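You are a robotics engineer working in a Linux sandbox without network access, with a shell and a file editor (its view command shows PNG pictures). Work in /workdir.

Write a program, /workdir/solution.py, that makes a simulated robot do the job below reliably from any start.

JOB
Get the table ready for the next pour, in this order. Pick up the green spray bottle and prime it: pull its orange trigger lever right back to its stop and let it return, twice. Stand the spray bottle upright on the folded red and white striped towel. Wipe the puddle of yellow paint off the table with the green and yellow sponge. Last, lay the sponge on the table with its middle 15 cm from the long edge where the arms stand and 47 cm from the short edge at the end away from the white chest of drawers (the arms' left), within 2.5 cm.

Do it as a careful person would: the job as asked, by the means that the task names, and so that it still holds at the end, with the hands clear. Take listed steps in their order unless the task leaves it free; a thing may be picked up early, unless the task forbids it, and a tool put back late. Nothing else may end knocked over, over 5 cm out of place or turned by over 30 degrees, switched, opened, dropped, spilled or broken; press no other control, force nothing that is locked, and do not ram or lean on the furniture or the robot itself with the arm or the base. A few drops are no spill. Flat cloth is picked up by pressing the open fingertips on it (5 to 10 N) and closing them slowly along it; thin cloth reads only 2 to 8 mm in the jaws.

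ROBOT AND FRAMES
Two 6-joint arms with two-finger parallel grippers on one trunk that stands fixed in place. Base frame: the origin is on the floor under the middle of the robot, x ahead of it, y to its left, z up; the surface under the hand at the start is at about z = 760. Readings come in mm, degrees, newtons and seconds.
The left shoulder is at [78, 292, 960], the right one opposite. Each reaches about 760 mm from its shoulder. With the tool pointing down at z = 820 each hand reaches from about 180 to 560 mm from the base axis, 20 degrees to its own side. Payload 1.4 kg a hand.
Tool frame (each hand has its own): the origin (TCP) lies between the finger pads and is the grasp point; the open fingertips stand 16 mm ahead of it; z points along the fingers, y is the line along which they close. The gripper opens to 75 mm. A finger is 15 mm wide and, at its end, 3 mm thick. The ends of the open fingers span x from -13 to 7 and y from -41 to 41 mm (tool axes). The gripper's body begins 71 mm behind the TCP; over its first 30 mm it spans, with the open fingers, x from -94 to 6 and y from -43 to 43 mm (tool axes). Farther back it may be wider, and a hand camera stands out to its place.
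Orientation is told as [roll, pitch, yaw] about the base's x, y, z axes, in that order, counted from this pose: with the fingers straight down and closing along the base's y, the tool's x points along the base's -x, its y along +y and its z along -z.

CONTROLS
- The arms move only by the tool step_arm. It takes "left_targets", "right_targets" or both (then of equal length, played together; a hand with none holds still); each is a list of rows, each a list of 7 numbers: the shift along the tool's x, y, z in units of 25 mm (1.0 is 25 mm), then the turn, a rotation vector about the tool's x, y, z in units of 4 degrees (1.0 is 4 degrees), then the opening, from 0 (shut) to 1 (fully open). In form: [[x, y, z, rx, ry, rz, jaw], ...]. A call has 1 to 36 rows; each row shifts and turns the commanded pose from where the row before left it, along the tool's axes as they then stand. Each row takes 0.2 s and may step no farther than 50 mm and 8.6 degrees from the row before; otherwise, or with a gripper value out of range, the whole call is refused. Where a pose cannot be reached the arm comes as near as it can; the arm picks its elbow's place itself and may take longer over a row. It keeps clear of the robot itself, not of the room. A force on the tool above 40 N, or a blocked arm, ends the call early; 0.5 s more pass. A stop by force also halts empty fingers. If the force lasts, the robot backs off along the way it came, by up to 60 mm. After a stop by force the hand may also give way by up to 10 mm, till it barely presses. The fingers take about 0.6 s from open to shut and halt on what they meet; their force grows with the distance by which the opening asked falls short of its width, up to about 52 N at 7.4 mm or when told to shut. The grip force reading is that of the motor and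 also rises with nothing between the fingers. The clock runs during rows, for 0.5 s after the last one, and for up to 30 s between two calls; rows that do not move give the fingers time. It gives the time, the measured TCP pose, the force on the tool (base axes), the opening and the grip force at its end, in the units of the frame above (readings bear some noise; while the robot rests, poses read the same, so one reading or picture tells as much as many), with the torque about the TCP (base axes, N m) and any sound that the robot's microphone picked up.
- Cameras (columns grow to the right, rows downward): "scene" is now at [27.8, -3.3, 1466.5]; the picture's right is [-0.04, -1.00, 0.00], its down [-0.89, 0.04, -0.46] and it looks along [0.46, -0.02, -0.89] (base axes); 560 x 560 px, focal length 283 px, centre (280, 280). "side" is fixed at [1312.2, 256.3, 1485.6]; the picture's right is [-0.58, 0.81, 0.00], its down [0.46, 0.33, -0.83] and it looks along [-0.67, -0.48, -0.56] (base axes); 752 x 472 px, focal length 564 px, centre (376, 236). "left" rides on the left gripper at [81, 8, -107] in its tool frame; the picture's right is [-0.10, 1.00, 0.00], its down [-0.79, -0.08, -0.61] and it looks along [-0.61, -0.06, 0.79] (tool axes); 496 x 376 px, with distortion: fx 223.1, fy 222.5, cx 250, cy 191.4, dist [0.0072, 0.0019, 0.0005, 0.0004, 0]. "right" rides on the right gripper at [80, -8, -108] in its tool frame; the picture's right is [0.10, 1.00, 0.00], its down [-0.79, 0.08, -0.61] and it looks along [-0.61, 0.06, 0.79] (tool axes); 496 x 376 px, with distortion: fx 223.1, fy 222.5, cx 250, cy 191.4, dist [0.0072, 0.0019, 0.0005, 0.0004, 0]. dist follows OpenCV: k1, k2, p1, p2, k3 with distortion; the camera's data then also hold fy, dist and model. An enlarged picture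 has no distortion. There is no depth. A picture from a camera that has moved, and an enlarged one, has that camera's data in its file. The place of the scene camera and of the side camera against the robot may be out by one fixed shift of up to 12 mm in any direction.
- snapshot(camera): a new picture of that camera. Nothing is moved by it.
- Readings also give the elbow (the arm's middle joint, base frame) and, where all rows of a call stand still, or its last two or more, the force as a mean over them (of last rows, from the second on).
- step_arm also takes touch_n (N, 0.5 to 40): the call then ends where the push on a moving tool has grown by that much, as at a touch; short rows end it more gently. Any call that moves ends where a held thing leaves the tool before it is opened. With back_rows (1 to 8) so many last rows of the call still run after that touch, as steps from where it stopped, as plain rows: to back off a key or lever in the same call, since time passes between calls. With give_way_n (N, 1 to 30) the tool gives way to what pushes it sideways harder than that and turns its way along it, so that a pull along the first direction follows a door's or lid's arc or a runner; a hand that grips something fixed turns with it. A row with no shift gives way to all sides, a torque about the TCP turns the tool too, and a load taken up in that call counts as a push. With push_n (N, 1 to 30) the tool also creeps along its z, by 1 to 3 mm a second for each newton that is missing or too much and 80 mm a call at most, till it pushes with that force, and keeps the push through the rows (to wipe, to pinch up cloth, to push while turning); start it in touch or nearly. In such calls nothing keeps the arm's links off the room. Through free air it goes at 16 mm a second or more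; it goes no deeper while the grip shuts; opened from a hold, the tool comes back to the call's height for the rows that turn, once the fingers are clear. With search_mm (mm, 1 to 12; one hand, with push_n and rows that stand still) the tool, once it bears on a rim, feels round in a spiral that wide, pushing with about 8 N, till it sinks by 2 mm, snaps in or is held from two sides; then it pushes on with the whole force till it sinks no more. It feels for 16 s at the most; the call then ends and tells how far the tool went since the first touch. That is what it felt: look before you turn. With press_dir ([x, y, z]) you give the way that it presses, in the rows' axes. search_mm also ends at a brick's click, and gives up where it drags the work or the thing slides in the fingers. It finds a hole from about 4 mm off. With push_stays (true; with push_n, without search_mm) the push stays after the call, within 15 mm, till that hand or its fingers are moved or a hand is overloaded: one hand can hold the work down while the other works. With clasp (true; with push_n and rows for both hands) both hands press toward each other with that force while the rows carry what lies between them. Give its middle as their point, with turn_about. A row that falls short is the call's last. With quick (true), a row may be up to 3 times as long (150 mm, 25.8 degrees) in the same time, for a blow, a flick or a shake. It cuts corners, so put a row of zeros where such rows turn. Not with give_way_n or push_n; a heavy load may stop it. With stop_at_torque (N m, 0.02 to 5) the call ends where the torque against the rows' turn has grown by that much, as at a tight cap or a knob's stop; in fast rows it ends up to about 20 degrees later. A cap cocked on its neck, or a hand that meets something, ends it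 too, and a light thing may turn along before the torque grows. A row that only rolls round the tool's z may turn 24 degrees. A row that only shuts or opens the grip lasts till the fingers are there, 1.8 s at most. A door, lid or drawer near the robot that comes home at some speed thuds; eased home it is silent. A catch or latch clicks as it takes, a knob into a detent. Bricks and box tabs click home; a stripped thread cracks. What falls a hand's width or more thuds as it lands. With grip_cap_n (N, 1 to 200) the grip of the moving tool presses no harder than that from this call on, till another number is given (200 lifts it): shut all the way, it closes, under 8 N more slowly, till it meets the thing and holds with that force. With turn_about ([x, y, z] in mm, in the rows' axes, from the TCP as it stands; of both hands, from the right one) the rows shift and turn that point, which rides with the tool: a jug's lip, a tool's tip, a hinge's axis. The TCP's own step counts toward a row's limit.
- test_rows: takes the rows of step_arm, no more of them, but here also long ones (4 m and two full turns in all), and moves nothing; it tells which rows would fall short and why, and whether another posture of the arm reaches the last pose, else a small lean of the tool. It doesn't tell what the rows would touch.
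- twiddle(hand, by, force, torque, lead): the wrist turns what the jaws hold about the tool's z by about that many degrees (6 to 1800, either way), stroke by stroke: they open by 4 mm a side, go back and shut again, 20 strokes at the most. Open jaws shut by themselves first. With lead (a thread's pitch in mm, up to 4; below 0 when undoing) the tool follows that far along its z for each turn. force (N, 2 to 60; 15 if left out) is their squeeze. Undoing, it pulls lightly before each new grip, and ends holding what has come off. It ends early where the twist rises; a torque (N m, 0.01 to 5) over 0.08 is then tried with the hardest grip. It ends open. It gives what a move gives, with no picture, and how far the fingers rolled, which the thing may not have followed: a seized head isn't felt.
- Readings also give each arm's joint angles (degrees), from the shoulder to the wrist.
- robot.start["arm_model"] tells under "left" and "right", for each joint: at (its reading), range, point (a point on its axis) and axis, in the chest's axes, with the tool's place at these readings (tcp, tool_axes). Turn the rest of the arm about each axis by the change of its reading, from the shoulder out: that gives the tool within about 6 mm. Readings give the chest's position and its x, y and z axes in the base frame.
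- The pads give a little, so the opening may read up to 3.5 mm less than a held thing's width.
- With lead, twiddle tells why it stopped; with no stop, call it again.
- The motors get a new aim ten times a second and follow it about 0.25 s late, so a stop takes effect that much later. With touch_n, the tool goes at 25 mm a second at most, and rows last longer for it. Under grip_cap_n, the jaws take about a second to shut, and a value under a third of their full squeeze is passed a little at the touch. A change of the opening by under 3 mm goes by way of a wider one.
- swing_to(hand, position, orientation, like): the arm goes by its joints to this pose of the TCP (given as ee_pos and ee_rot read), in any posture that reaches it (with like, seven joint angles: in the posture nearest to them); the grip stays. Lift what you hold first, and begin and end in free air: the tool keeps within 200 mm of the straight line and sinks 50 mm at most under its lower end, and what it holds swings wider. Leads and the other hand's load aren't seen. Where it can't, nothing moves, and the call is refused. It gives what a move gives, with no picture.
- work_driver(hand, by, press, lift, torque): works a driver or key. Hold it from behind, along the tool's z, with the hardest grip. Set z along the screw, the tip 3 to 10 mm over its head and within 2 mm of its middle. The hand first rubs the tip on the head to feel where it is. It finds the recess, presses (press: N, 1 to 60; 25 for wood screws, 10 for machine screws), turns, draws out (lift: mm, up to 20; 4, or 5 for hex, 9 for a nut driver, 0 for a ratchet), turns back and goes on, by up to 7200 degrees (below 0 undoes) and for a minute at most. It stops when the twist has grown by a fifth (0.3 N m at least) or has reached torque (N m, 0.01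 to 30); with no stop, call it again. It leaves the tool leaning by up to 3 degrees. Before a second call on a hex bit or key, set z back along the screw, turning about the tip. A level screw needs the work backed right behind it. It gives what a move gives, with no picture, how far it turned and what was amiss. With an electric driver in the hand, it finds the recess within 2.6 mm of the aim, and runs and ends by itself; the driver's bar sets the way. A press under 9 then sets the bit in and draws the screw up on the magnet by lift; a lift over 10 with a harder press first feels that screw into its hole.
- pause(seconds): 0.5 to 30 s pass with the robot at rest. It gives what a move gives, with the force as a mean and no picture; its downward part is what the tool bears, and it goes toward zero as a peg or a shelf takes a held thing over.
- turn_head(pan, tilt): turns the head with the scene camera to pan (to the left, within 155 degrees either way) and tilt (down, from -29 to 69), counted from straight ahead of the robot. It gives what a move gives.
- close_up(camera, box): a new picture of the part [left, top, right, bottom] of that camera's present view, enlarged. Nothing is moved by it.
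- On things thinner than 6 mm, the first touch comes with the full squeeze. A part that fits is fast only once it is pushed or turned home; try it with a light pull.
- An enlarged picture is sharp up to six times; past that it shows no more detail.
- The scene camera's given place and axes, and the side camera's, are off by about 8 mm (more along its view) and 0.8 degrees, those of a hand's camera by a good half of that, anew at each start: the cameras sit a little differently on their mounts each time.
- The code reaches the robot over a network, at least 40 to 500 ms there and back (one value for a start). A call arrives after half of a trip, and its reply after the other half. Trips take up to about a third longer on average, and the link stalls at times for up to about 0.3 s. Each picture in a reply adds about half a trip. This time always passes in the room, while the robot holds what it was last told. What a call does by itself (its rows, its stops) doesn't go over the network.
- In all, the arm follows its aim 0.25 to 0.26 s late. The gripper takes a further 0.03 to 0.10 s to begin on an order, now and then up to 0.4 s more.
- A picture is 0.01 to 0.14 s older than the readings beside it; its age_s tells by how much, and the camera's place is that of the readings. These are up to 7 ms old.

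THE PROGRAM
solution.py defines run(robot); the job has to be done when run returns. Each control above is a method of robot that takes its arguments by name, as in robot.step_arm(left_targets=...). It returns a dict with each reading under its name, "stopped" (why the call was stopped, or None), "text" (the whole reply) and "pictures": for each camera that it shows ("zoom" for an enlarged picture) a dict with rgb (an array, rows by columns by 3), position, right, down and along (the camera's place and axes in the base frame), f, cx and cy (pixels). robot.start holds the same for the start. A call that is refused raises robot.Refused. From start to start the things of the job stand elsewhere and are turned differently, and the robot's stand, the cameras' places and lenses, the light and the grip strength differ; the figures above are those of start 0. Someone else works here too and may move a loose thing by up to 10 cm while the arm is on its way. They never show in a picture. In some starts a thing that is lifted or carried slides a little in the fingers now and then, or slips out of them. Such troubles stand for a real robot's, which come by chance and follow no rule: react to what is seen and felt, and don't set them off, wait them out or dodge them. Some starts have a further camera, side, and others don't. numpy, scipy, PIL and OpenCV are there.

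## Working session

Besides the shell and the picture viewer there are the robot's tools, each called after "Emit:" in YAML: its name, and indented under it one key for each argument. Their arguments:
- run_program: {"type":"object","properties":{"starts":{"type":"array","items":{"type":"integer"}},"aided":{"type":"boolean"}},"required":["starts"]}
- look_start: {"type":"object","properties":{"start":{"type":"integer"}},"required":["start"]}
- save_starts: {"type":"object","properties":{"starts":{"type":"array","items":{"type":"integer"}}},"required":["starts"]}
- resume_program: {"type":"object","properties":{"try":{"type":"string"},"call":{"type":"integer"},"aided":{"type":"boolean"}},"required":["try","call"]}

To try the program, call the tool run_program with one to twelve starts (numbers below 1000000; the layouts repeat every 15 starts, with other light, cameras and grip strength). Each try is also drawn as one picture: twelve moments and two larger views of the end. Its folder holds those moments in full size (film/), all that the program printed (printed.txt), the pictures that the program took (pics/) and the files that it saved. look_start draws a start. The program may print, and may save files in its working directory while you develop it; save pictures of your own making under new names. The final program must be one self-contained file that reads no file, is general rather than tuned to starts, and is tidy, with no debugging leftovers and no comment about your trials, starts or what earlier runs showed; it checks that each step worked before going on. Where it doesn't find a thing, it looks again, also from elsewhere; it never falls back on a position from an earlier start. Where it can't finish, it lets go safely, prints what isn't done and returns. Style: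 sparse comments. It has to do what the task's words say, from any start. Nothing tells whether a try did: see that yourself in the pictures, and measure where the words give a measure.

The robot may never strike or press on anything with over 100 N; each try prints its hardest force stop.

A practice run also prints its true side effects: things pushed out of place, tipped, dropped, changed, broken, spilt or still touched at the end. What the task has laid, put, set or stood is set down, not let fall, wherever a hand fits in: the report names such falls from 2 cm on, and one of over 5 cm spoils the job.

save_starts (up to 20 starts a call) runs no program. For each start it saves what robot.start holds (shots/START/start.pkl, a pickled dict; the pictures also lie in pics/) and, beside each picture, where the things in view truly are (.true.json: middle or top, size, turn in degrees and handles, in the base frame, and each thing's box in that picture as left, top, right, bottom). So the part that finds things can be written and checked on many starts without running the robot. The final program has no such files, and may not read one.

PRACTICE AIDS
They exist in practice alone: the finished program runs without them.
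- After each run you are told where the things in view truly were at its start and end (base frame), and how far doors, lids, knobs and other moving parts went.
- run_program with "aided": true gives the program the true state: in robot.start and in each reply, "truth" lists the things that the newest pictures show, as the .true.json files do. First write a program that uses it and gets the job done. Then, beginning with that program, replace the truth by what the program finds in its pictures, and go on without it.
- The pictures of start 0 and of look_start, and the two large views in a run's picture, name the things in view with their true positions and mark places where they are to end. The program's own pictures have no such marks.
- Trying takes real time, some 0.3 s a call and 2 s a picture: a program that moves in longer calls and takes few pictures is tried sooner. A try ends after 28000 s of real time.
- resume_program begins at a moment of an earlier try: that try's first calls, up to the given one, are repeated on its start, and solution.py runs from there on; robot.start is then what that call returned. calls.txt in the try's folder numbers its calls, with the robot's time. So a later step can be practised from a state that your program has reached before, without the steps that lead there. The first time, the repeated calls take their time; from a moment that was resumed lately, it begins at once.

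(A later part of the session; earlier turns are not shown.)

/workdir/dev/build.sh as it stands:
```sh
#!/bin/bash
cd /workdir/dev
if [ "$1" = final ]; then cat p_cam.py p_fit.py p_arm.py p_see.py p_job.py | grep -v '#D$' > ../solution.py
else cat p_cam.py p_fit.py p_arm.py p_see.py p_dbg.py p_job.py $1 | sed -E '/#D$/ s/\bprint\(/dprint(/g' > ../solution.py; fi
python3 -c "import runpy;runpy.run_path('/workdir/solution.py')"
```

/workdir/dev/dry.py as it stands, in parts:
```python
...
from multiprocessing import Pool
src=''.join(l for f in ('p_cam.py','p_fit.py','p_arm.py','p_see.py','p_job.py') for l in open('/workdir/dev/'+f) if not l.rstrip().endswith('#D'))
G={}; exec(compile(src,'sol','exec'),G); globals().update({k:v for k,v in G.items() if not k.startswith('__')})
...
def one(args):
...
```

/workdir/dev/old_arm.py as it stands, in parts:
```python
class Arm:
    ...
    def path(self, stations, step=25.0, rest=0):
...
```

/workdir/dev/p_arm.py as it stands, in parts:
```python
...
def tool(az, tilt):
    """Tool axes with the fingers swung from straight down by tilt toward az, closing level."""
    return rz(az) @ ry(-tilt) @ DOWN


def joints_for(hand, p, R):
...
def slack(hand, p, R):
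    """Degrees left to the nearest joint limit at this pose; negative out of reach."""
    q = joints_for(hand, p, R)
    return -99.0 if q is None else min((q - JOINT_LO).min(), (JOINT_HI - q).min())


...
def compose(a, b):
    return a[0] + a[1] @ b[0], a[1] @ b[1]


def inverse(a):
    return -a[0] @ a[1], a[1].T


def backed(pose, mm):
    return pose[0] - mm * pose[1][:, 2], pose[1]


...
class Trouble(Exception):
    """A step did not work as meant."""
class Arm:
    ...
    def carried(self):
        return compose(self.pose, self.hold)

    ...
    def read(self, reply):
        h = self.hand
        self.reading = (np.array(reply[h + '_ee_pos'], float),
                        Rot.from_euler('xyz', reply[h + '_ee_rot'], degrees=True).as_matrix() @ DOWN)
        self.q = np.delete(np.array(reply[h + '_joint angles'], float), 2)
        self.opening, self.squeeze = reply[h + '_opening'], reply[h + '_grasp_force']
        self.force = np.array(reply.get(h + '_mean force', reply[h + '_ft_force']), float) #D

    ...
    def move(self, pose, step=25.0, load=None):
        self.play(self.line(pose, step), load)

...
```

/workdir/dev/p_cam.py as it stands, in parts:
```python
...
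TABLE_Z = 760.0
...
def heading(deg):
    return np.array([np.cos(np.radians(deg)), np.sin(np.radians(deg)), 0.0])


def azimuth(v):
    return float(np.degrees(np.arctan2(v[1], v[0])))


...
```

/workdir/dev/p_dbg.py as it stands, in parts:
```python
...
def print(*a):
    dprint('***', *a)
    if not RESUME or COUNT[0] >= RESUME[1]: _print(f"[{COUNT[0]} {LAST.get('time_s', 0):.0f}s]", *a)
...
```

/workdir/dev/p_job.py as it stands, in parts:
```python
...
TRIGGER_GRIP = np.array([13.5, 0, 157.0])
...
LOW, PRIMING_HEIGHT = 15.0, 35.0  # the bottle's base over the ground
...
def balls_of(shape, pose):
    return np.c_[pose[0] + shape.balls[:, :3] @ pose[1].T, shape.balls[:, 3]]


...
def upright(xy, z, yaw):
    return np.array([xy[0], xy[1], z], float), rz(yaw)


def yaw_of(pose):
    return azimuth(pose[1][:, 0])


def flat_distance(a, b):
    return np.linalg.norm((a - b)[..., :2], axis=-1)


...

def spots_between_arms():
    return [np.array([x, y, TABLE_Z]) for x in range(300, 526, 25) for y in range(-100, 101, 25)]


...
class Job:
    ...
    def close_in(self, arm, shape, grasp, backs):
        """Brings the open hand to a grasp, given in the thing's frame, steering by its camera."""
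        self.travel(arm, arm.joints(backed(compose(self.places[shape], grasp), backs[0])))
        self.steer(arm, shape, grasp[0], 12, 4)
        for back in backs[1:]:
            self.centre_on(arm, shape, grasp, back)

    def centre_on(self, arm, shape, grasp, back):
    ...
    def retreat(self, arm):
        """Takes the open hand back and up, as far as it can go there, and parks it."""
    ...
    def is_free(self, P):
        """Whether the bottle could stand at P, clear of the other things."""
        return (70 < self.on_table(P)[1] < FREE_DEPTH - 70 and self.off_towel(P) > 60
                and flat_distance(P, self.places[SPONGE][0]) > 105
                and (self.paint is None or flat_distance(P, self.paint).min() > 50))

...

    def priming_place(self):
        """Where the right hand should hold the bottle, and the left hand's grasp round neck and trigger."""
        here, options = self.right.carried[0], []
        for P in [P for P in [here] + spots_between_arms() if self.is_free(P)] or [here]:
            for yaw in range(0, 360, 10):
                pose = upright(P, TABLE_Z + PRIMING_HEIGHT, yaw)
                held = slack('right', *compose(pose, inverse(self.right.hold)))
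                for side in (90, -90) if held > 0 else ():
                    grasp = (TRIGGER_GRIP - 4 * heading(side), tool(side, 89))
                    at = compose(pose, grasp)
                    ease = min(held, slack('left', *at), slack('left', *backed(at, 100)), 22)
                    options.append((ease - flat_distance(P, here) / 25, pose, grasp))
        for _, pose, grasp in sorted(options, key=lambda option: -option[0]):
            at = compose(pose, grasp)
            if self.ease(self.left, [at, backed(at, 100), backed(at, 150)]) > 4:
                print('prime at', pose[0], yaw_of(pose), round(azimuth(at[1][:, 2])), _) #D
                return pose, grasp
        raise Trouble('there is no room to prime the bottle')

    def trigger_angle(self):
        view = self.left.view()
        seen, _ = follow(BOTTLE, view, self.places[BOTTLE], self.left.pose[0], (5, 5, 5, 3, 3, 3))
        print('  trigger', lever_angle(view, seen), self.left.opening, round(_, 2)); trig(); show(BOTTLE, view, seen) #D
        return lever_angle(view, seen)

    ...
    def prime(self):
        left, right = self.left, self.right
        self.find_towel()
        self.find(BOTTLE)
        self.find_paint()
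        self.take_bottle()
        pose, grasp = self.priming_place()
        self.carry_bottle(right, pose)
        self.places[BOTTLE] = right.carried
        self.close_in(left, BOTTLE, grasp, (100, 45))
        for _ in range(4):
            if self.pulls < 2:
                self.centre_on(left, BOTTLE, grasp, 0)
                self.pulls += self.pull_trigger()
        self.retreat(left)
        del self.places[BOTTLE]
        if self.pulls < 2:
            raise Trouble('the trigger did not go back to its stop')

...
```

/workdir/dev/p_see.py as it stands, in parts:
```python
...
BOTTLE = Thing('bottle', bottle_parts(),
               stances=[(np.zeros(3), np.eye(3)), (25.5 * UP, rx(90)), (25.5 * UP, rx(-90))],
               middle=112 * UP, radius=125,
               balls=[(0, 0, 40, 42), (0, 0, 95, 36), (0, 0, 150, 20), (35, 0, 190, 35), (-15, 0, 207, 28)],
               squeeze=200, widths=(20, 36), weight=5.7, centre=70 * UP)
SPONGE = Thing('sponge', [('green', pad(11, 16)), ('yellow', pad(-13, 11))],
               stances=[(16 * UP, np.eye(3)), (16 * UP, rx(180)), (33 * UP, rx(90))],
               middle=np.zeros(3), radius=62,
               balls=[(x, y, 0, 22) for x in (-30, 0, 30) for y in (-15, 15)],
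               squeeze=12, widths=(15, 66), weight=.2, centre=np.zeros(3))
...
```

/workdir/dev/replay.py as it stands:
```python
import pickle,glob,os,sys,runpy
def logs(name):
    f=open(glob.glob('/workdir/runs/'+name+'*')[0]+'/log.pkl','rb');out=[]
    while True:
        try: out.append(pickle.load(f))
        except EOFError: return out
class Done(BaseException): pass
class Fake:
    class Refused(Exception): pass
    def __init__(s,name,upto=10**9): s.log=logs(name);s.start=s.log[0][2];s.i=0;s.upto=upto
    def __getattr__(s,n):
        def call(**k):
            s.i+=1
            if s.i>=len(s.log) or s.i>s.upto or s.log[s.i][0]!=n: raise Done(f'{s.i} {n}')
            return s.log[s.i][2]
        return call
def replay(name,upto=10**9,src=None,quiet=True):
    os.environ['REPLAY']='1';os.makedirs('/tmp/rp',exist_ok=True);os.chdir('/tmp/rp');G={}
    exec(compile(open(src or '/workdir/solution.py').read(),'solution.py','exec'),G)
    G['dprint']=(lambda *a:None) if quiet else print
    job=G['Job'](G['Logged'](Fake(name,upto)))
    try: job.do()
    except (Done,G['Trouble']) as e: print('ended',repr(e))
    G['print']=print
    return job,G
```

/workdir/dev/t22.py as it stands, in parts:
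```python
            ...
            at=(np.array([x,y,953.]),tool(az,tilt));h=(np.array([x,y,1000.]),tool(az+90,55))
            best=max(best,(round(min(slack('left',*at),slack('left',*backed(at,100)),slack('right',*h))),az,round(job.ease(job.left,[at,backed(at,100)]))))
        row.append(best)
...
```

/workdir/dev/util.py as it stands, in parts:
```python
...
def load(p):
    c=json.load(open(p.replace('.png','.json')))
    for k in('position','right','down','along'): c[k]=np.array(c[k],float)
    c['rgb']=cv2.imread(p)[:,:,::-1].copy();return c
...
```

View /workdir/runs/018_start41/film.png

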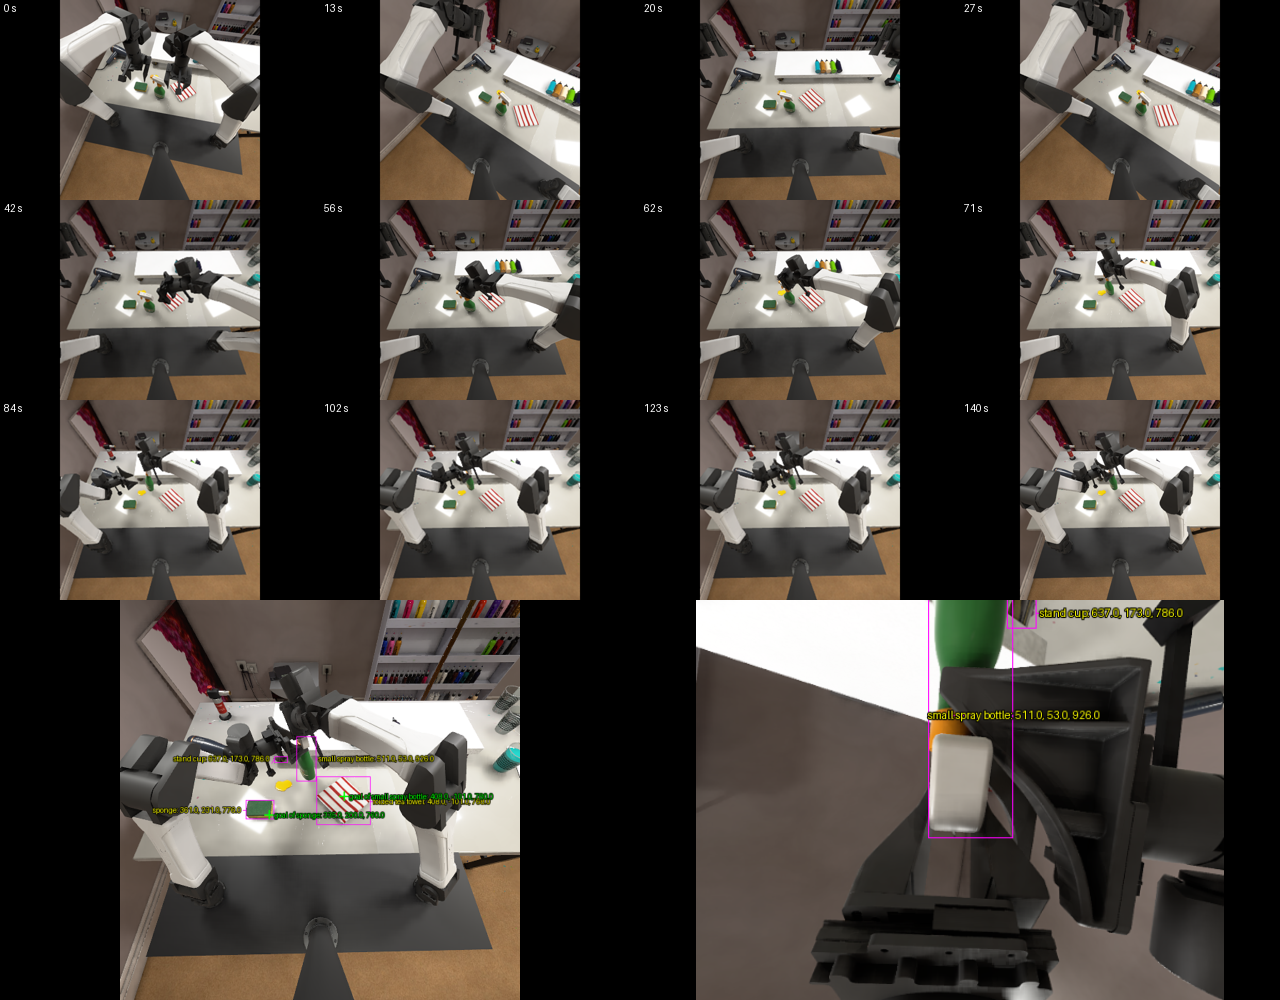

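```bash
cd /workdir/dev; ./build.sh; echo built
```

```text
built
```

Emit:
run_program:
  starts: [41,51]
  aided: true

```text
start 41: the program ran to its end; ended at 299 s after 197 calls; force stops 0; side effects: none; picture: runs/019_start41/film.png
truly, at the start (base frame, mm): small spray bottle middle [325.0, 81.0, 872.0], turned -106.0 degrees; small spray bottle trigger middle [334.0, 111.0, 940.0], turned to -0.0 degrees (shut 0.0, open 20.0); folded tea towel middle [408.0, -101.0, 768.0], turned 129.0 degrees; sponge middle [361.0, 231.0, 776.0]; table front edge top [305.0, -250.0, 760.0], turned -90.0 degrees; stand cup middle [637.0, 173.0, 786.0], turned -80.0 degrees; teal paint bottle middle [674.0, -158.0, 870.0], turned -91.0 degrees; gold paint bottle middle [673.0, -202.0, 870.0], turned -91.0 degrees
truly, at the end (base frame, mm): small spray bottle middle [416.0, -100.0, 889.0], turned -150.0 degrees; small spray bottle trigger middle [442.0, -85.0, 957.0], turned to -0.0 degrees (shut 0.0, open 20.0); folded tea towel middle [408.0, -101.0, 768.0], turned 129.0 degrees; sponge middle [333.0, 197.0, 776.0]; table front edge top [305.0, -250.0, 760.0], turned -90.0 degrees; dark blue paint bottle middle [676.0, -340.0, 870.0], turned -92.0 degrees; green paint bottle middle [673.0, -291.0, 870.0], turned -91.0 degrees; cream paint bottle middle [674.0, -247.0, 870.0], turned -91.0 degrees; gold paint bottle middle [673.0, -202.0, 870.0], turned -91.0 degrees
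truly, parts that move: small spray bottle trigger turns from 0 (shut) to 20 (open) degrees: -0 at the start, -0 to 20 on the way, -0 at the end; teal paint bottle nozzle turns from 0 (shut) to 180 (open) degrees: 0 at the start, 0 to 0 on the way, 0 at the end; gold paint bottle nozzle turns from 0 (shut) to 180 (open) degrees: -0 at the start, -0 to -0 on the way, -0 at the end; cream paint bottle nozzle turns from 0 (shut) to 180 (open) degrees: 0 at the start, 0 to 0 on the way, 0 at the end; dryer switch slides from 0 (shut) to 16 (open) mm: -0 at the start, -0 to -0 on the way, -0 at the end
[197 292s] Done.

start 51: the program ran to its end; ended at 168 s after 130 calls; force stops 0; side effects: sprayer trigger was pressed out of turn; sprayer is still touched; sponge was laid on the spill, not wiped over it; picture: runs/019_start51/film.png
truly, at the start (base frame, mm): small spray bottle middle [451.0, 31.0, 872.0], turned -51.0 degrees; small spray bottle trigger middle [432.0, 54.0, 940.0], turned to -0.0 degrees (shut 0.0, open 20.0); folded tea towel middle [441.0, -270.0, 768.0], turned 177.0 degrees; sponge middle [377.0, 203.0, 776.0]; table front edge top [405.0, -250.0, 760.0], turned -90.0 degrees
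truly, at the end (base frame, mm): small spray bottle middle [507.0, 13.0, 931.0], turned 91.0 degrees; small spray bottle trigger middle [500.0, -22.0, 996.0], turned to -0.0 degrees (shut 0.0, open 20.0); folded tea towel middle [441.0, -270.0, 768.0], turned 177.0 degrees; sponge middle [377.0, 203.0, 776.0]; table front edge top [405.0, -250.0, 760.0], turned -90.0 degrees; teal paint bottle middle [774.0, -158.0, 870.0], turned -91.0 degrees; stand cup middle [738.0, 173.0, 786.0], turned -80.0 degrees; gold paint bottle middle [773.0, -203.0, 870.0], turned -91.0 degrees; cream paint bottle middle [774.0, -247.0, 870.0], turned -91.0 degrees; teal paint bottle cap middle [831.0, -159.0, 870.0], turned -91.0 degrees; teal paint bottle nozzle middle [849.0, -160.0, 870.0], turned to 0.0 degrees (shut 0.0, open 180.0); gold paint bottle cap middle [830.0, -204.0, 870.0], turned -91.0 degrees; green paint bottle middle [773.0, -291.0, 870.0], turned -91.0 degrees; gold paint bottle nozzle middle [848.0, -204.0, 870.0], turned to -0.0 degrees (shut 0.0, open 180.0); cream paint bottle cap middle [831.0, -248.0, 870.0], turned -91.0 degrees; cream paint bottle nozzle middle [849.0, -248.0, 870.0], turned to 0.0 degrees (shut 0.0, open 180.0)
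truly, parts that move: small spray bottle trigger turns from 0 (shut) to 20 (open) degrees: -0 at the start, -0 to 20 on the way, -0 at the end; teal paint bottle nozzle turns from 0 (shut) to 180 (open) degrees: 0 at the start, 0 to 0 on the way, 0 at the end; gold paint bottle nozzle turns from 0 (shut) to 180 (open) degrees: -0 at the start, -0 to -0 on the way, -0 at the end; cream paint bottle nozzle turns from 0 (shut) to 180 (open) degrees: 0 at the start, 0 to 0 on the way, 0 at the end
[122 161s] prime: the left hand does not come to the bottle
[123 163s] letting go: it found no way there; nothing moved
[124 165s] letting go: it found no way there; nothing moved
[125 166s] letting go: it found no way there; nothing moved
[126 168s] letting go: it found no way there; nothing moved
[126 168s] Not done: priming the bottle, standing the bottle on the towel, wiping up the paint, laying the sponge in its place, the last check of the bottle
```

```bash
cd /workdir/runs; sed -n '/prime at/,$p' 019_start51/dbg.txt | sed -n '/travel left/,$p' | cut -c1-120 | head -64; echo; sed -n '/prime at/,/trigger/p' 019_start41/dbg.txt | sed -n '/travel left/,$p' | cut -c1-120 | head -30
```

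```text
[78 112s]   travel left 4 30
[82 122s]   steer left bottle [ 6.6  5.2 -3.8] [-2.6  1.9 -0.7] 0.88
[83 124s]    settle left 0.7 0.5
[84 124s]   steer left bottle [ 0.9 -2.1 -0. ] [-0.  -0.1  0.2] 0.85
[84 124s]   miss 45 [0.3 2.3 0.3]
[85 127s]    settle left 2.8 0.4
[86 128s]    settle left 1.6 0.3
[87 128s]   steer left bottle [ 6.1 -2.8  0.3] [ 0.5 -1.4  0.5] 0.75
[87 128s]   miss 0 [1.5 1.9 6.7]
[88 129s]    settle left 2.7 0.7
[89 130s]    settle left 2.0 0.4
[90 130s]   steer left bottle [ 4.  -1.7  1.9] [ 0.2 -0.6 -0.1] 0.72
[90 130s]   miss 0 [3.8 2.5 4.4]
[91 131s]    settle left 4.6 0.6
[92 132s]    settle left 3.6 0.8
[93 134s]    settle left 2.5 0.4
[94 134s]    settle left 2.2 0.4
[96 136s]   steer left bottle [ 3.8 -1.5  1.4] [ 0.1 -1.  -0.1] 0.71
[96 136s]   miss 0 [3.6 2.1 3.6]
[97 137s]    settle left 4.7 1.0
[98 138s]    settle left 3.3 0.7
[99 139s]    settle left 2.3 0.6
[100 140s]    settle left 2.0 0.4
[101 140s]   steer left bottle [ 3.4 -0.8  2.1] [ 0.3 -0.7 -0.2] 0.66
[101 140s]   miss 0 [3.7 2.1 3.4]
[103 144s]   trigger 18 52.1 0.5
[103 144s]      trigger 20.0
[105 146s]   trigger 0 74.9 0.65
[105 146s]      trigger -0.0
[106 148s]    settle left 3.5 0.6
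[107 149s]    settle left 2.6 0.5
[108 150s]    settle left 2.3 0.5
[109 151s]    settle left 2.0 0.5
[110 151s]   steer left bottle [1.6 5.3 1.5] [ 0.3  0.4 -0.9] 0.66
[110 151s]   miss 0 [2.1 7.2 1.7]
[111 152s]    settle left 6.0 1.1
[112 153s]    settle left 4.6 1.1
[113 154s]    settle left 2.8 0.9
[114 155s]    settle left 1.6 0.6
[115 155s]   steer left bottle [3.2 5.8 2.9] [ 0.6 -0.6  0.1] 0.68
[115 155s]   miss 0 [2.6 7.3 3.6]
[116 157s]    settle left 4.9 1.0
[117 158s]    settle left 3.0 0.9
[118 159s]    settle left 1.5 0.7
[119 159s]   steer left bottle [2.9 6.3 1.8] [ 0.8 -1.1  0.5] 0.68
[119 159s]   miss 0 [2.2 7.2 4. ]
[120 160s]    settle left 3.8 1.2
[121 161s]    settle left 1.8 0.8
[122 161s]   steer left bottle [4.  5.5 3.4] [ 1.4 -1.3  1.1] 0.65
[122 161s]   miss 0 [2.4 7.  4.8]
[122 161s] *** prime: the left hand does not come to the bottle
[123 163s] *** letting go: it found no way there; nothing moved
[123 163s] Traceback (most recent call last):
  File "solution.py", line 1226, in recover
    self.free_hands(set_down)
    ~~~~~~~~~~~~~~~^^^^^^^^^^
  File "solution.py", line 1215, in free_hands
    arm.swing(np.clip(arm.q, JOINT_LO + 3, JOINT_HI - 3))
    ~~~~~~~~~^^^^^^^^^^^^^^^^^^^^^^^^^^^^^^^^^^^^^^^^^^^^
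  File "solution.py", line 536, in swing
    self.read(self.robot.swing_to(hand=self.hand, position=p.tolist(), like=np.insert(aim, 2, 0).tolist(),
              ~~~~~~~~~~~~~~~~~~~^^^^^^^^^^^^^^^^^^^^^^^^^^^^^^^^^^^^^^^^^^^^^^^^^^^^^^^^^^^^^^^^^^^^^^^^^
                                  orientation=Rot.from_matrix(R @ DOWN).as_euler('xyz', degrees=True).tolist()))
                                  ^^^^^^^^^^^^^^^^^^^^^^^^^^^^^^^^^^^^^^^^^^^^^^^^^^^^^^^^^^^^^^^^^^^^^^^^^^^^^

[69 82s]   travel left 2 35
[71 89s]   steer left bottle [-0.6 -1.5  6.1] [ 0.9 -1.8 -0.9] 0.94
[72 92s]    settle left 0.3 0.2
[73 92s]   steer left bottle [-0.  -1.4  2.4] [-0.2 -0.   0.5] 0.87
[73 92s]   miss 45 [2.1 1.3 1.3]
[74 94s]    settle left 2.1 0.1
[75 95s]    settle left 0.2 0.3
[76 95s]   steer left bottle [-0.2 -2.1  0.4] [0.3 0.  1.3] 0.81
[76 95s]   miss 0 [0.5 1.4 1.7]
[78 99s]   trigger 20 52.1 0.64
```

```bash
cd /workdir/dev; cat > pr.py <<'E'
import sys,numpy as np
from replay import *
np.set_printoptions(precision=1,suppress=True,linewidth=200)
L=logs(sys.argv[1]);a,b=map(int,sys.argv[2].split('-'))
T=None
for i,(n,k,r) in enumerate(L):
    t=next((t for t in r.get('truth') or [] if t['name']=='small spray bottle'),None)
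    if a<=i<=b and n in('step_arm','swing_to'):
        print(i,'L',np.array(r['left_ee_pos']),np.array(r['left_ft_force']).round(),r['left_opening'],'R',np.array(r['right_ee_pos']),np.array(r['right_ft_force']).round(),t and t['centre'],t and t.get('tilt'), r['text'][:0])
E
python3 pr.py 019_start51 84-122
```

```text
85 L [471.8  -9.2 955.1] [-4.  4.  0.] 74.8 R [ 482.2   -3.3 1008.3] [-9. -1. -8.] [480.0, -6.0, 911.0] 1 
86 L [473.6  -8.8 953.9] [-4.  2.  1.] 74.8 R [ 482.2   -3.  1008.6] [-2.  1. -6.] [481.0, -6.0, 911.0] 1 
88 L [479.7  -9.8 952.9] [-5.  3.  2.] 74.8 R [ 484.2   -3.9 1009.6] [-4. -1. -8.] [484.0, -7.0, 912.0] 1 
89 L [479.9  -9.7 953.7] [-3.  1. -1.] 74.8 R [ 484.6   -3.7 1009.9] [-3. -1. -8.] [485.0, -7.0, 913.0] 1 
91 L [482.6 -10.6 953.5] [-7.  5.  2.] 74.8 R [ 486.6   -4.3 1010.4] [-2. -1. -7.] [487.0, -7.0, 913.0] 2 
92 L [484.3 -11.2 954. ] [-4.  1. -0.] 74.7 R [ 488.1   -5.  1010.6] [-3. -2. -8.] [489.0, -8.0, 913.0] 2 
93 L [484.8 -11.8 955. ] [-3.  0. -2.] 74.7 R [ 488.5   -5.1 1010.7] [-3. -0. -7.] [490.0, -8.0, 914.0] 2 
94 L [484.5 -11.6 955.3] [-2.  2. -2.] 74.8 R [ 488.6   -5.  1011. ] [-3. -1. -7.] [490.0, -8.0, 914.0] 2 
95 L [484.6 -11.7 955.3] [-3.  2. -3.] 74.8 R [ 488.4   -4.9 1011.1] [-2. -1. -6.] [490.0, -8.0, 914.0] 2 
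97 L [487.5 -11.3 955.1] [-7.  5.  2.] 74.8 R [ 490.2   -4.9 1012.2] [-2. -1. -7.] [493.0, -8.0, 915.0] 2 
98 L [487.6 -11.8 956.5] [-6.  5. -2.] 74.8 R [ 490.4   -4.9 1012.7] [-1. -2. -7.] [493.0, -8.0, 916.0] 3 
99 L [488.  -12.1 957.5] [-4.  4. -3.] 74.8 R [ 490.8   -5.  1013.1] [-1. -3. -5.] [493.0, -7.0, 916.0] 3 
100 L [488.1 -12.3 957.8] [-5.  2. -2.] 74.8 R [ 491.    -5.2 1013.3] [-1. -1. -6.] [494.0, -8.0, 916.0] 3 
102 L [488.8 -11.6 958.5] [-3.  2. -0.] 52.1 R [ 490.3   -6.1 1013.3] [-0. -1. -6.] [493.0, -9.0, 917.0] 2 
104 L [487.  -18.2 959.1] [-4.  2. -3.] 74.9 R [ 489.    -2.6 1014.7] [ 0.  0. -6.] [491.0, -5.0, 918.0] 2 
106 L [490.  -17.9 960.5] [-7.  4. -1.] 74.8 R [ 491.3   -2.9 1015.7] [ 1. -1. -5.] [494.0, -4.0, 919.0] 3 
107 L [490.9 -17.3 960.9] [-3. -3. -3.] 74.8 R [ 491.7   -2.7 1015.9] [ 1.  0. -6.] [495.0, -4.0, 919.0] 3 
108 L [491.1 -17.1 961.1] [-2. -4. -3.] 74.6 R [ 491.8   -2.7 1016.1] [-0.  0. -5.] [495.0, -4.0, 919.0] 3 
109 L [491.2 -16.8 961.1] [-2. -4. -3.] 74.6 R [ 491.8   -2.4 1016.1] [-0.  2. -6.] [495.0, -4.0, 919.0] 3 
111 L [491.2 -15.9 961.6] [-1. -8. -3.] 74.6 R [ 492.7   -2.2 1016.7] [ 1.  1. -5.] [496.0, -3.0, 920.0] 3 
112 L [491.1 -14.4 961.9] [-2. -6. -5.] 74.5 R [ 492.9   -1.  1017.3] [ 0.  1. -5.] [497.0, -2.0, 921.0] 4 
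113 L [491.9 -12.7 962.2] [-2. -6. -4.] 74.5 R [ 493.3   -0.2 1017.8] [ 1.  1. -6.] [497.0, -1.0, 921.0] 4 
114 L [492.6 -11.5 963.3] [-4. -4. -5.] 74.5 R [ 493.9    0.8 1018.2] [ 0.  1. -6.] [498.0, 0.0, 922.0] 4 
116 L [494.7  -8.8 964.3] [-2. -9. -5.] 74.6 R [ 495.6    2.2 1019.8] [ 0.  4. -5.] [501.0, 3.0, 923.0] 5 
117 L [495.   -7.1 965.1] [-2. -8. -4.] 74.5 R [ 496.1    3.5 1020.5] [ 1.  4. -6.] [502.0, 5.0, 924.0] 5 
118 L [495.1  -5.3 965.6] [-2. -7. -4.] 74.5 R [ 496.3    4.2 1021. ] [ 0.  2. -5.] [502.0, 6.0, 925.0] 5 
120 L [497.1  -1.5 967.9] [-2. -8. -3.] 74.5 R [ 498.2    6.5 1023.7] [ 1.  3. -6.] [505.0, 11.0, 928.0] 6 
121 L [498.1   0.4 969.5] [-5. -6. -1.] 74.5 R [ 498.7    7.9 1025.6] [ 1.  4. -6.] [506.0, 13.0, 930.0] 7 
```

```bash
cd /workdir/dev; cat > contact.py <<'E'
import sys,re,numpy as np
from replay import *
from scipy.spatial.transform import Rotation as Rot
np.set_printoptions(precision=0,suppress=True,linewidth=200)
DOWN=np.diag([-1.,1,-1])
def pose(r,h): return np.array(r[h+'_ee_pos']),Rot.from_euler('xyz',r[h+'_ee_rot'],degrees=True).as_matrix()@DOWN
for d in sorted(sum((glob.glob('/workdir/runs/'+a+'_*') for a in sys.argv[1:]),[])):
    name=os.path.basename(d); f=open(d+'/log.pkl','rb'); L=[]
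    sq=[]
    while True:
        try: n,k,r=pickle.load(f)
        except EOFError: break
        r.pop('pictures',None); L.append((n,k,r))
        if k.get('grip_cap_n')==35: sq.append(len(L)-1)
        if len(sq)==2 and len(L)>sq[1]+3: break
    if not sq: continue
    T=open(d+'/dbg.txt').read()
    m=[int(x) for x in re.findall(r'\[(\d+) \d+s\]   miss 45',T) if int(x)<sq[0]][-1]
    g=[x for i,x in re.findall(r'\[(\d+) \d+s\] grasp \[(.*?)\]',T) if int(i)<sq[0]][-1]
    R=Rot.from_rotvec(np.radians([float(x) for x in g.split()])).as_matrix()
    az=0 if R[0,2]>0 else 180; tilt=np.degrees(np.arccos(-R[2,2]))
    st=lambda i:next(L[j][2] for j in range(i,0,-1) if L[j][0]=='step_arm')
    a,b,c=st(m),st(sq[0]-1),st(sq[0])
    pl,Rl=pose(b,'left'); dr=(pose(b,'right')[0]-pose(a,'right')[0])@Rl
    dq=(pose(c,'right')[0]-pose(b,'right')[0])@Rl
    n0=[int(x) for x in re.findall(r'\[(\d+) \d+s\]   miss 0',T)]
    print(name,'az',az,'tilt %.0f'%tilt,'right pushed',dr,'on squeeze',dq,'iters',sum(m<i<sq[0] for i in n0),sum(sq[0]<i<(sq[1] if len(sq)>1 else 999) for i in n0),'q3 %.0f'%b['left_joint angles'][4],'rel',(pose(b,'right')[0]-pl)@Rl)
E
python3 contact.py 013 014 015 019
```

```text
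013_start2 az 180 tilt 55 right pushed [-1.  1.  1.] on squeeze [ 1. -1. -0.] iters 2 2 q3 -74 rel [-37.   8.  13.]
013_start20 az 180 tilt 55 right pushed [-0. -0.  0.] on squeeze [ 1. -1. -0.] iters 2 1 q3 -59 rel [-47.  13.  10.]
013_start3 az 180 tilt 55 right pushed [-0.  0.  1.] on squeeze [ 1. -1.  0.] iters 1 2 q3 -48 rel [-60.  12. -12.]
013_start4 az 180 tilt 55 right pushed [-2. -0.  5.] on squeeze [ 0. -0.  0.] iters 2 4 q3 -41 rel [-58.  13.   7.]
014_start21 az 180 tilt 55 right pushed [-1. -0.  1.] on squeeze [ 0. -1. -0.] iters 1 1 q3 -57 rel [-55.   4.   4.]
014_start22 az 0 tilt 55 right pushed [-1.  0.  0.] on squeeze [-1.  2.  2.] iters 1 1 q3 -61 rel [-35.  10.  11.]
014_start23 az 0 tilt 55 right pushed [-0.  0.  1.] on squeeze [-1.  1.  1.] iters 1 1 q3 -62 rel [-56. -16.  -3.]
014_start24 az 180 tilt 55 right pushed [-0.  1.  1.] on squeeze [ 1. -2.  0.] iters 1 2 q3 -59 rel [-56.  12.   2.]
014_start25 az 180 tilt 55 right pushed [-0. -0.  1.] on squeeze [ 1. -1.  1.] iters 1 2 q3 -57 rel [-74.  15. -12.]
014_start26 az 0 tilt 55 right pushed [-1.  0.  0.] on squeeze [-1.  1.  1.] iters 1 1 q3 -62 rel [-58.  -2.  -4.]
014_start27 az 180 tilt 55 right pushed [-0. -0.  1.] on squeeze [ 1. -1.  0.] iters 1 2 q3 -56 rel [-52.  17.   4.]
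014_start28 az 180 tilt 55 right pushed [-0. -0.  0.] on squeeze [ 1. -1.  0.] iters 2 2 q3 -59 rel [-66.   8.  -8.]
014_start29 az 0 tilt 55 right pushed [-0.  0.  0.] on squeeze [-1.  1.  1.] iters 1 1 q3 -68 rel [-36.  11.   6.]
014_start30 az 0 tilt 55 right pushed [-1.  0. -0.] on squeeze [-1.  1.  1.] iters 1 1 q3 -64 rel [-50.  -1.   3.]
014_start31 az 0 tilt 55 right pushed [-0.  0.  2.] on squeeze [-1.  1.  0.] iters 2 4 q3 -62 rel [-44.   0.   2.]
014_start32 az 180 tilt 55 right pushed [-1. -1.  3.] on squeeze [ 1. -0. -0.] iters 1 2 q3 -56 rel [-39.   6.  13.]
015_start33 az 180 tilt 55 right pushed [0. 0. 0.] on squeeze [ 1. -1. -0.] iters 2 2 q3 -56 rel [-64.  14. -14.]
015_start34 az 180 tilt 55 right pushed [-0. -0.  0.] on squeeze [-0. -1. -0.] iters 1 1 q3 -64 rel [-62.  10.  -6.]
015_start35 az 180 tilt 55 right pushed [-2. -0.  6.] on squeeze [ 1. -1.  0.] iters 2 4 q3 -63 rel [-50.  16.   8.]
015_start36 az 180 tilt 55 right pushed [-0. -0.  0.] on squeeze [ 0. -1.  0.] iters 1 1 q3 -56 rel [-53.   8.   4.]
015_start37 az 0 tilt 55 right pushed [-0. -0.  2.] on squeeze [-1.  1.  1.] iters 1 1 q3 -62 rel [-31.  11.   9.]
015_start38 az 0 tilt 55 right pushed [-0. -0. -0.] on squeeze [-1.  2.  1.] iters 1 1 q3 -63 rel [-59. -18.  -1.]
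019_start41 az 0 tilt 55 right pushed [-0.  0.  1.] on squeeze [-1.  1.  1.] iters 1 1 q3 -61 rel [-58.  -6.  -5.]
019_start51 az 180 tilt 55 right pushed [-6. -3. 14.] on squeeze [ 0. -1. -1.] iters 4 4 q3 -58 rel [-56.   6.   2.]
```

```bash
cd /workdir/runs; ls 019_start51/film; python3 - <<'E'
import cv2,numpy as np,glob
a=cv2.imread('/workdir/runs/019_start51/film.png')[600:1000,696:1224]
fs=sorted(glob.glob('/workdir/runs/019_start51/pics/*_left.png'))
b=cv2.resize(cv2.imread(fs[-1]),(528,400))
c=cv2.imread('/workdir/runs/018_start41/film.png')[600:1000,696:1224]
fs=sorted(glob.glob('/workdir/runs/018_start41/pics/*_left.png'))
d=cv2.resize(cv2.imread(fs[-1]),(528,400))
im=np.vstack([np.hstack([a,b]),np.hstack([c,d])])
im=(255*(im/255.)**.6).astype('u1')
cv2.imwrite('/tmp/hands.png',im)
E
```

```text
00_0s.png
01_13s.png
02_19s.png
03_30s.png
04_43s.png
05_58s.png
06_80s.png
07_98s.png
08_104s.png
09_113s.png
10_144s.png
11_168s.png
```

View /tmp/hands.png

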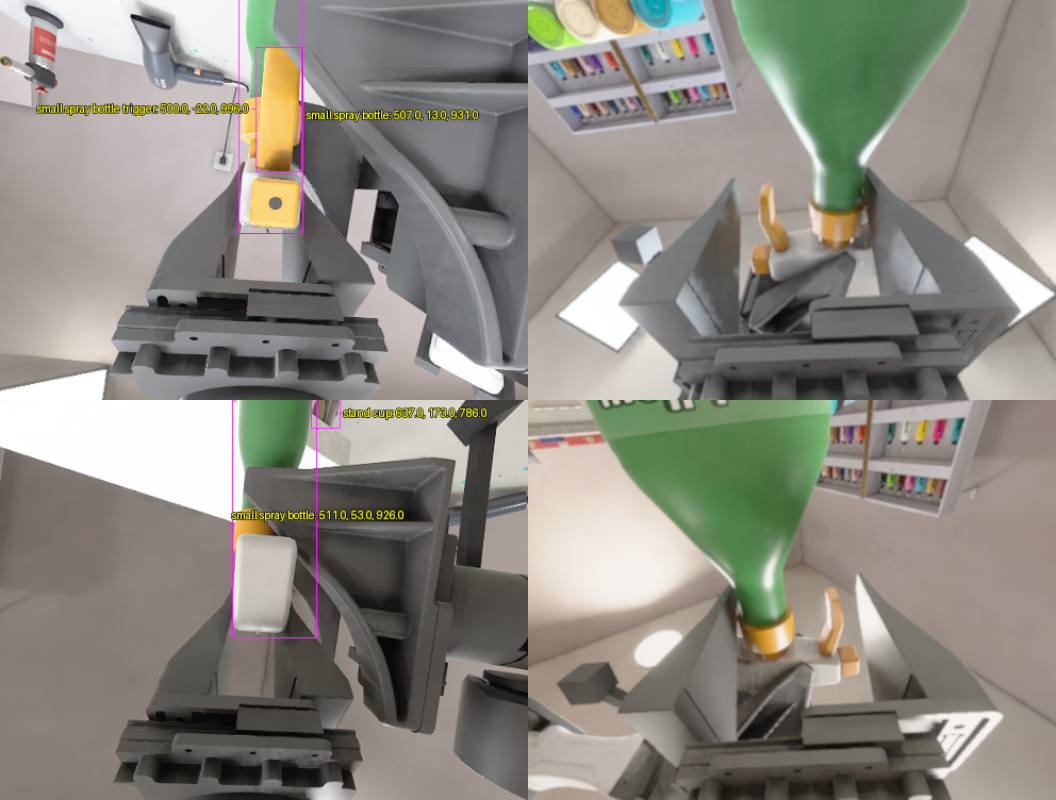

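```bash
cd /workdir/dev; export OMP_NUM_THREADS=1; TT=99 python3 - <<'E'
import dry
r=dry.one((16,0)); print(r['msgs'][:2])
from dry import *
for tilt in (89,95,99,103):
  for P,az in (((450,0,952),-40),((500,0,952),-60),((400,0,952),-40)):
    at=(np.array(P,float),tool(az,tilt)); print(tilt,P,joints_for('left',*at).round(),joints_for('left',*backed(at,100)).round())
E
```

```text
['prime: there is no room to prime the bottle', 'prime: there is no room to prime the bottle']
89 (450, 0, 952) [ 36.  20. 139. -68.  86.  -0.] [ 35.   3. 163. -74.  85.  -0.]
89 (500, 0, 952) [ 24.  29. 123. -61.  54.  -1.] [ 13.  18. 142. -68.  43.  -1.]
89 (400, 0, 952) [ 42.  14. 149. -72.  92.   0.] [ 43.  -6. 171. -74.  93.   0.]
95 (450, 0, 952) [ 36.  25. 141. -81.  86.   0.] [ 35.  17. 165. -97.  85.   0.]
95 (500, 0, 952) [ 23.  34. 124. -75.  53.   4.] [ 12.  27. 144. -88.  43.   5.]
95 (400, 0, 952) [ 42.  20. 150. -86.  92.  -0.] [  44.   13.  174. -102.   93.   -0.]
99 (450, 0, 952) [ 36.  29. 141. -90.  86.   1.] [  35.   27.  165. -111.   85.    1.]
99 (500, 0, 952) [ 23.  37. 125. -83.  54.   7.] [  12.   34.  143. -100.   43.   10.]
99 (400, 0, 952) [ 42.  25. 151. -95.  92.  -0.] [  44.   29.  173. -121.   93.   -1.]
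103 (450, 0, 952) [ 36.  34. 141. -98.  86.   1.] [  35.   38.  163. -124.   85.    1.]
103 (500, 0, 952) [ 23.  41. 124. -91.  54.  10.] [  12.   41.  141. -112.   44.   14.]
103 (400, 0, 952) [  42.   31.  151. -104.   92.   -1.] [  44.   42.  171. -136.   93.   -1.]
```

```bash
cd /workdir/dev; python3 - <<'E'
def edit(fn, pairs):
    s=open(fn).read()
    for a,b in pairs:
        assert s.count(a)==1,(fn,s.count(a),a)
        s=s.replace(a,b)
    open(fn,'w').write(s)
s=open('p_job.py').read()
a=s.index('    def priming_place(self):'); b=s.index('    def trigger_angle(self):')
s=s[:a]+'''    def priming_place(self):
        """Where the right hand should hold the bottle, and from which side the left hand should come."""
        here, sponge, options = self.right.carried[0], balls_of(SPONGE, self.places[SPONGE]), []
        for P in [P for P in [here] + spots_between_arms() if self.is_free(P)] or [here]:
            for yaw in range(0, 360, 10):
                pose = upright(P, TABLE_Z + PRIMING_HEIGHT, yaw)
                held = slack('right', *compose(pose, inverse(self.right.hold)))
                for side in (90, -90) if held > 0 else ():
                    level, pitched = (compose(pose, grasp) for grasp in trigger_grasps(side))
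                    ease = min(held, slack('left', *pitched), slack('left', *backed(level, 100)), 16)
                    options.append((ease - flat_distance(P, here) / 25, pose, side))
        for _, pose, side in sorted(options, key=lambda option: -option[0]):
            level, pitched = (compose(pose, grasp) for grasp in trigger_grasps(side))
            if self.ease(self.left, [pitched, backed(level, 100), backed(level, 150)], [sponge]) > 4:
                print('prime at', pose[0], yaw_of(pose), round(azimuth(level[1][:, 2])), _) #D
                return pose, side
        raise Trouble('there is no room to prime the bottle')

'''+s[b:]
open('p_job.py','w').write(s)
edit('p_job.py',[
('''TRIGGER_TILT = 99  # pointing a little upward, the left hand's fingers keep clear of the right hand's
''',''),
('''def spots_between_arms():
    return [np.array([x, y, TABLE_Z]) for x in range(300, 526, 25)''','''def trigger_grasps(side):
    """Round neck and trigger: level, and pointing a little upward, which keeps clear of the holding hand."""
    return [(TRIGGER_GRIP - 7 * heading(side), tool(side, tilt)) for tilt in (89, 95)]


def spots_between_arms():
    return [np.array([x, y, TABLE_Z]) for x in range(300, 551, 25)'''),
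('''        pose, grasp = self.priming_place()
''','''        pose, side = self.priming_place()
        level, pitched = trigger_grasps(side)
'''),
('''        self.close_in(left, BOTTLE, grasp, (100, 45))
''','''        self.close_in(left, BOTTLE, level, (100, 45))
'''),
('''self.centre_on(left, BOTTLE, grasp, 0)''','''self.centre_on(left, BOTTLE, pitched, 0)'''),
('''                self.pulls += 1
        self.retreat(left)
''','''                self.pulls += 1
        left.move(backed(compose(self.places[BOTTLE], level), 45), 15)
        self.retreat(left)
'''),
])
s=open('dry.py').read()
s=s.replace("pose,grasp=Job.priming_place(s); at=compose(pose,grasp)","pose,grasp=Job.priming_place(s); lv,at=(compose(pose,g) for g in trigger_grasps(grasp))").replace("slack('left',*backed(at,100))","slack('left',*backed(lv,100))")
open('dry.py','w').write(s)
E
export OMP_NUM_THREADS=1 OPENBLAS_NUM_THREADS=1; python3 dry.py 16 136 0 | cut -c1-200
```

```text
120 runs; troubled 0 failed 0 turns [81 39]
prime: left slack, right slack, carry, to towel
 [[  6.   21.    0.  147. ]
 [ 16.   31.   34.9 151.9]
 [ 17.   52.  112.  198.5]
 [ 17.   66.1 190.1 258. ]
 [ 19.   68.  259.  361. ]]
(12, 'room:l:move/centre_on') 21 ((-122, 381), -45) [428. 148.] 123 [ 576. -158.] [302. 253.]
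(12, 'room:l:move/centre_on') 35 ((-122, 381), -45) [502.  64.] 129 [ 663. -124.] [302. 258.]
(12, 'room:l:move/centre_on') 36 ((-122, 381), -45) [453. 131.] -45 [584. -72.] [302. 176.]
(13, 'room:l:move/centre_on') 112 ((-122, 381), -45) [418. 101.] 123 [ 565. -110.] [303. 203.]
```

```bash
cd /workdir/dev; ./build.sh; echo built
```

```text
built
```

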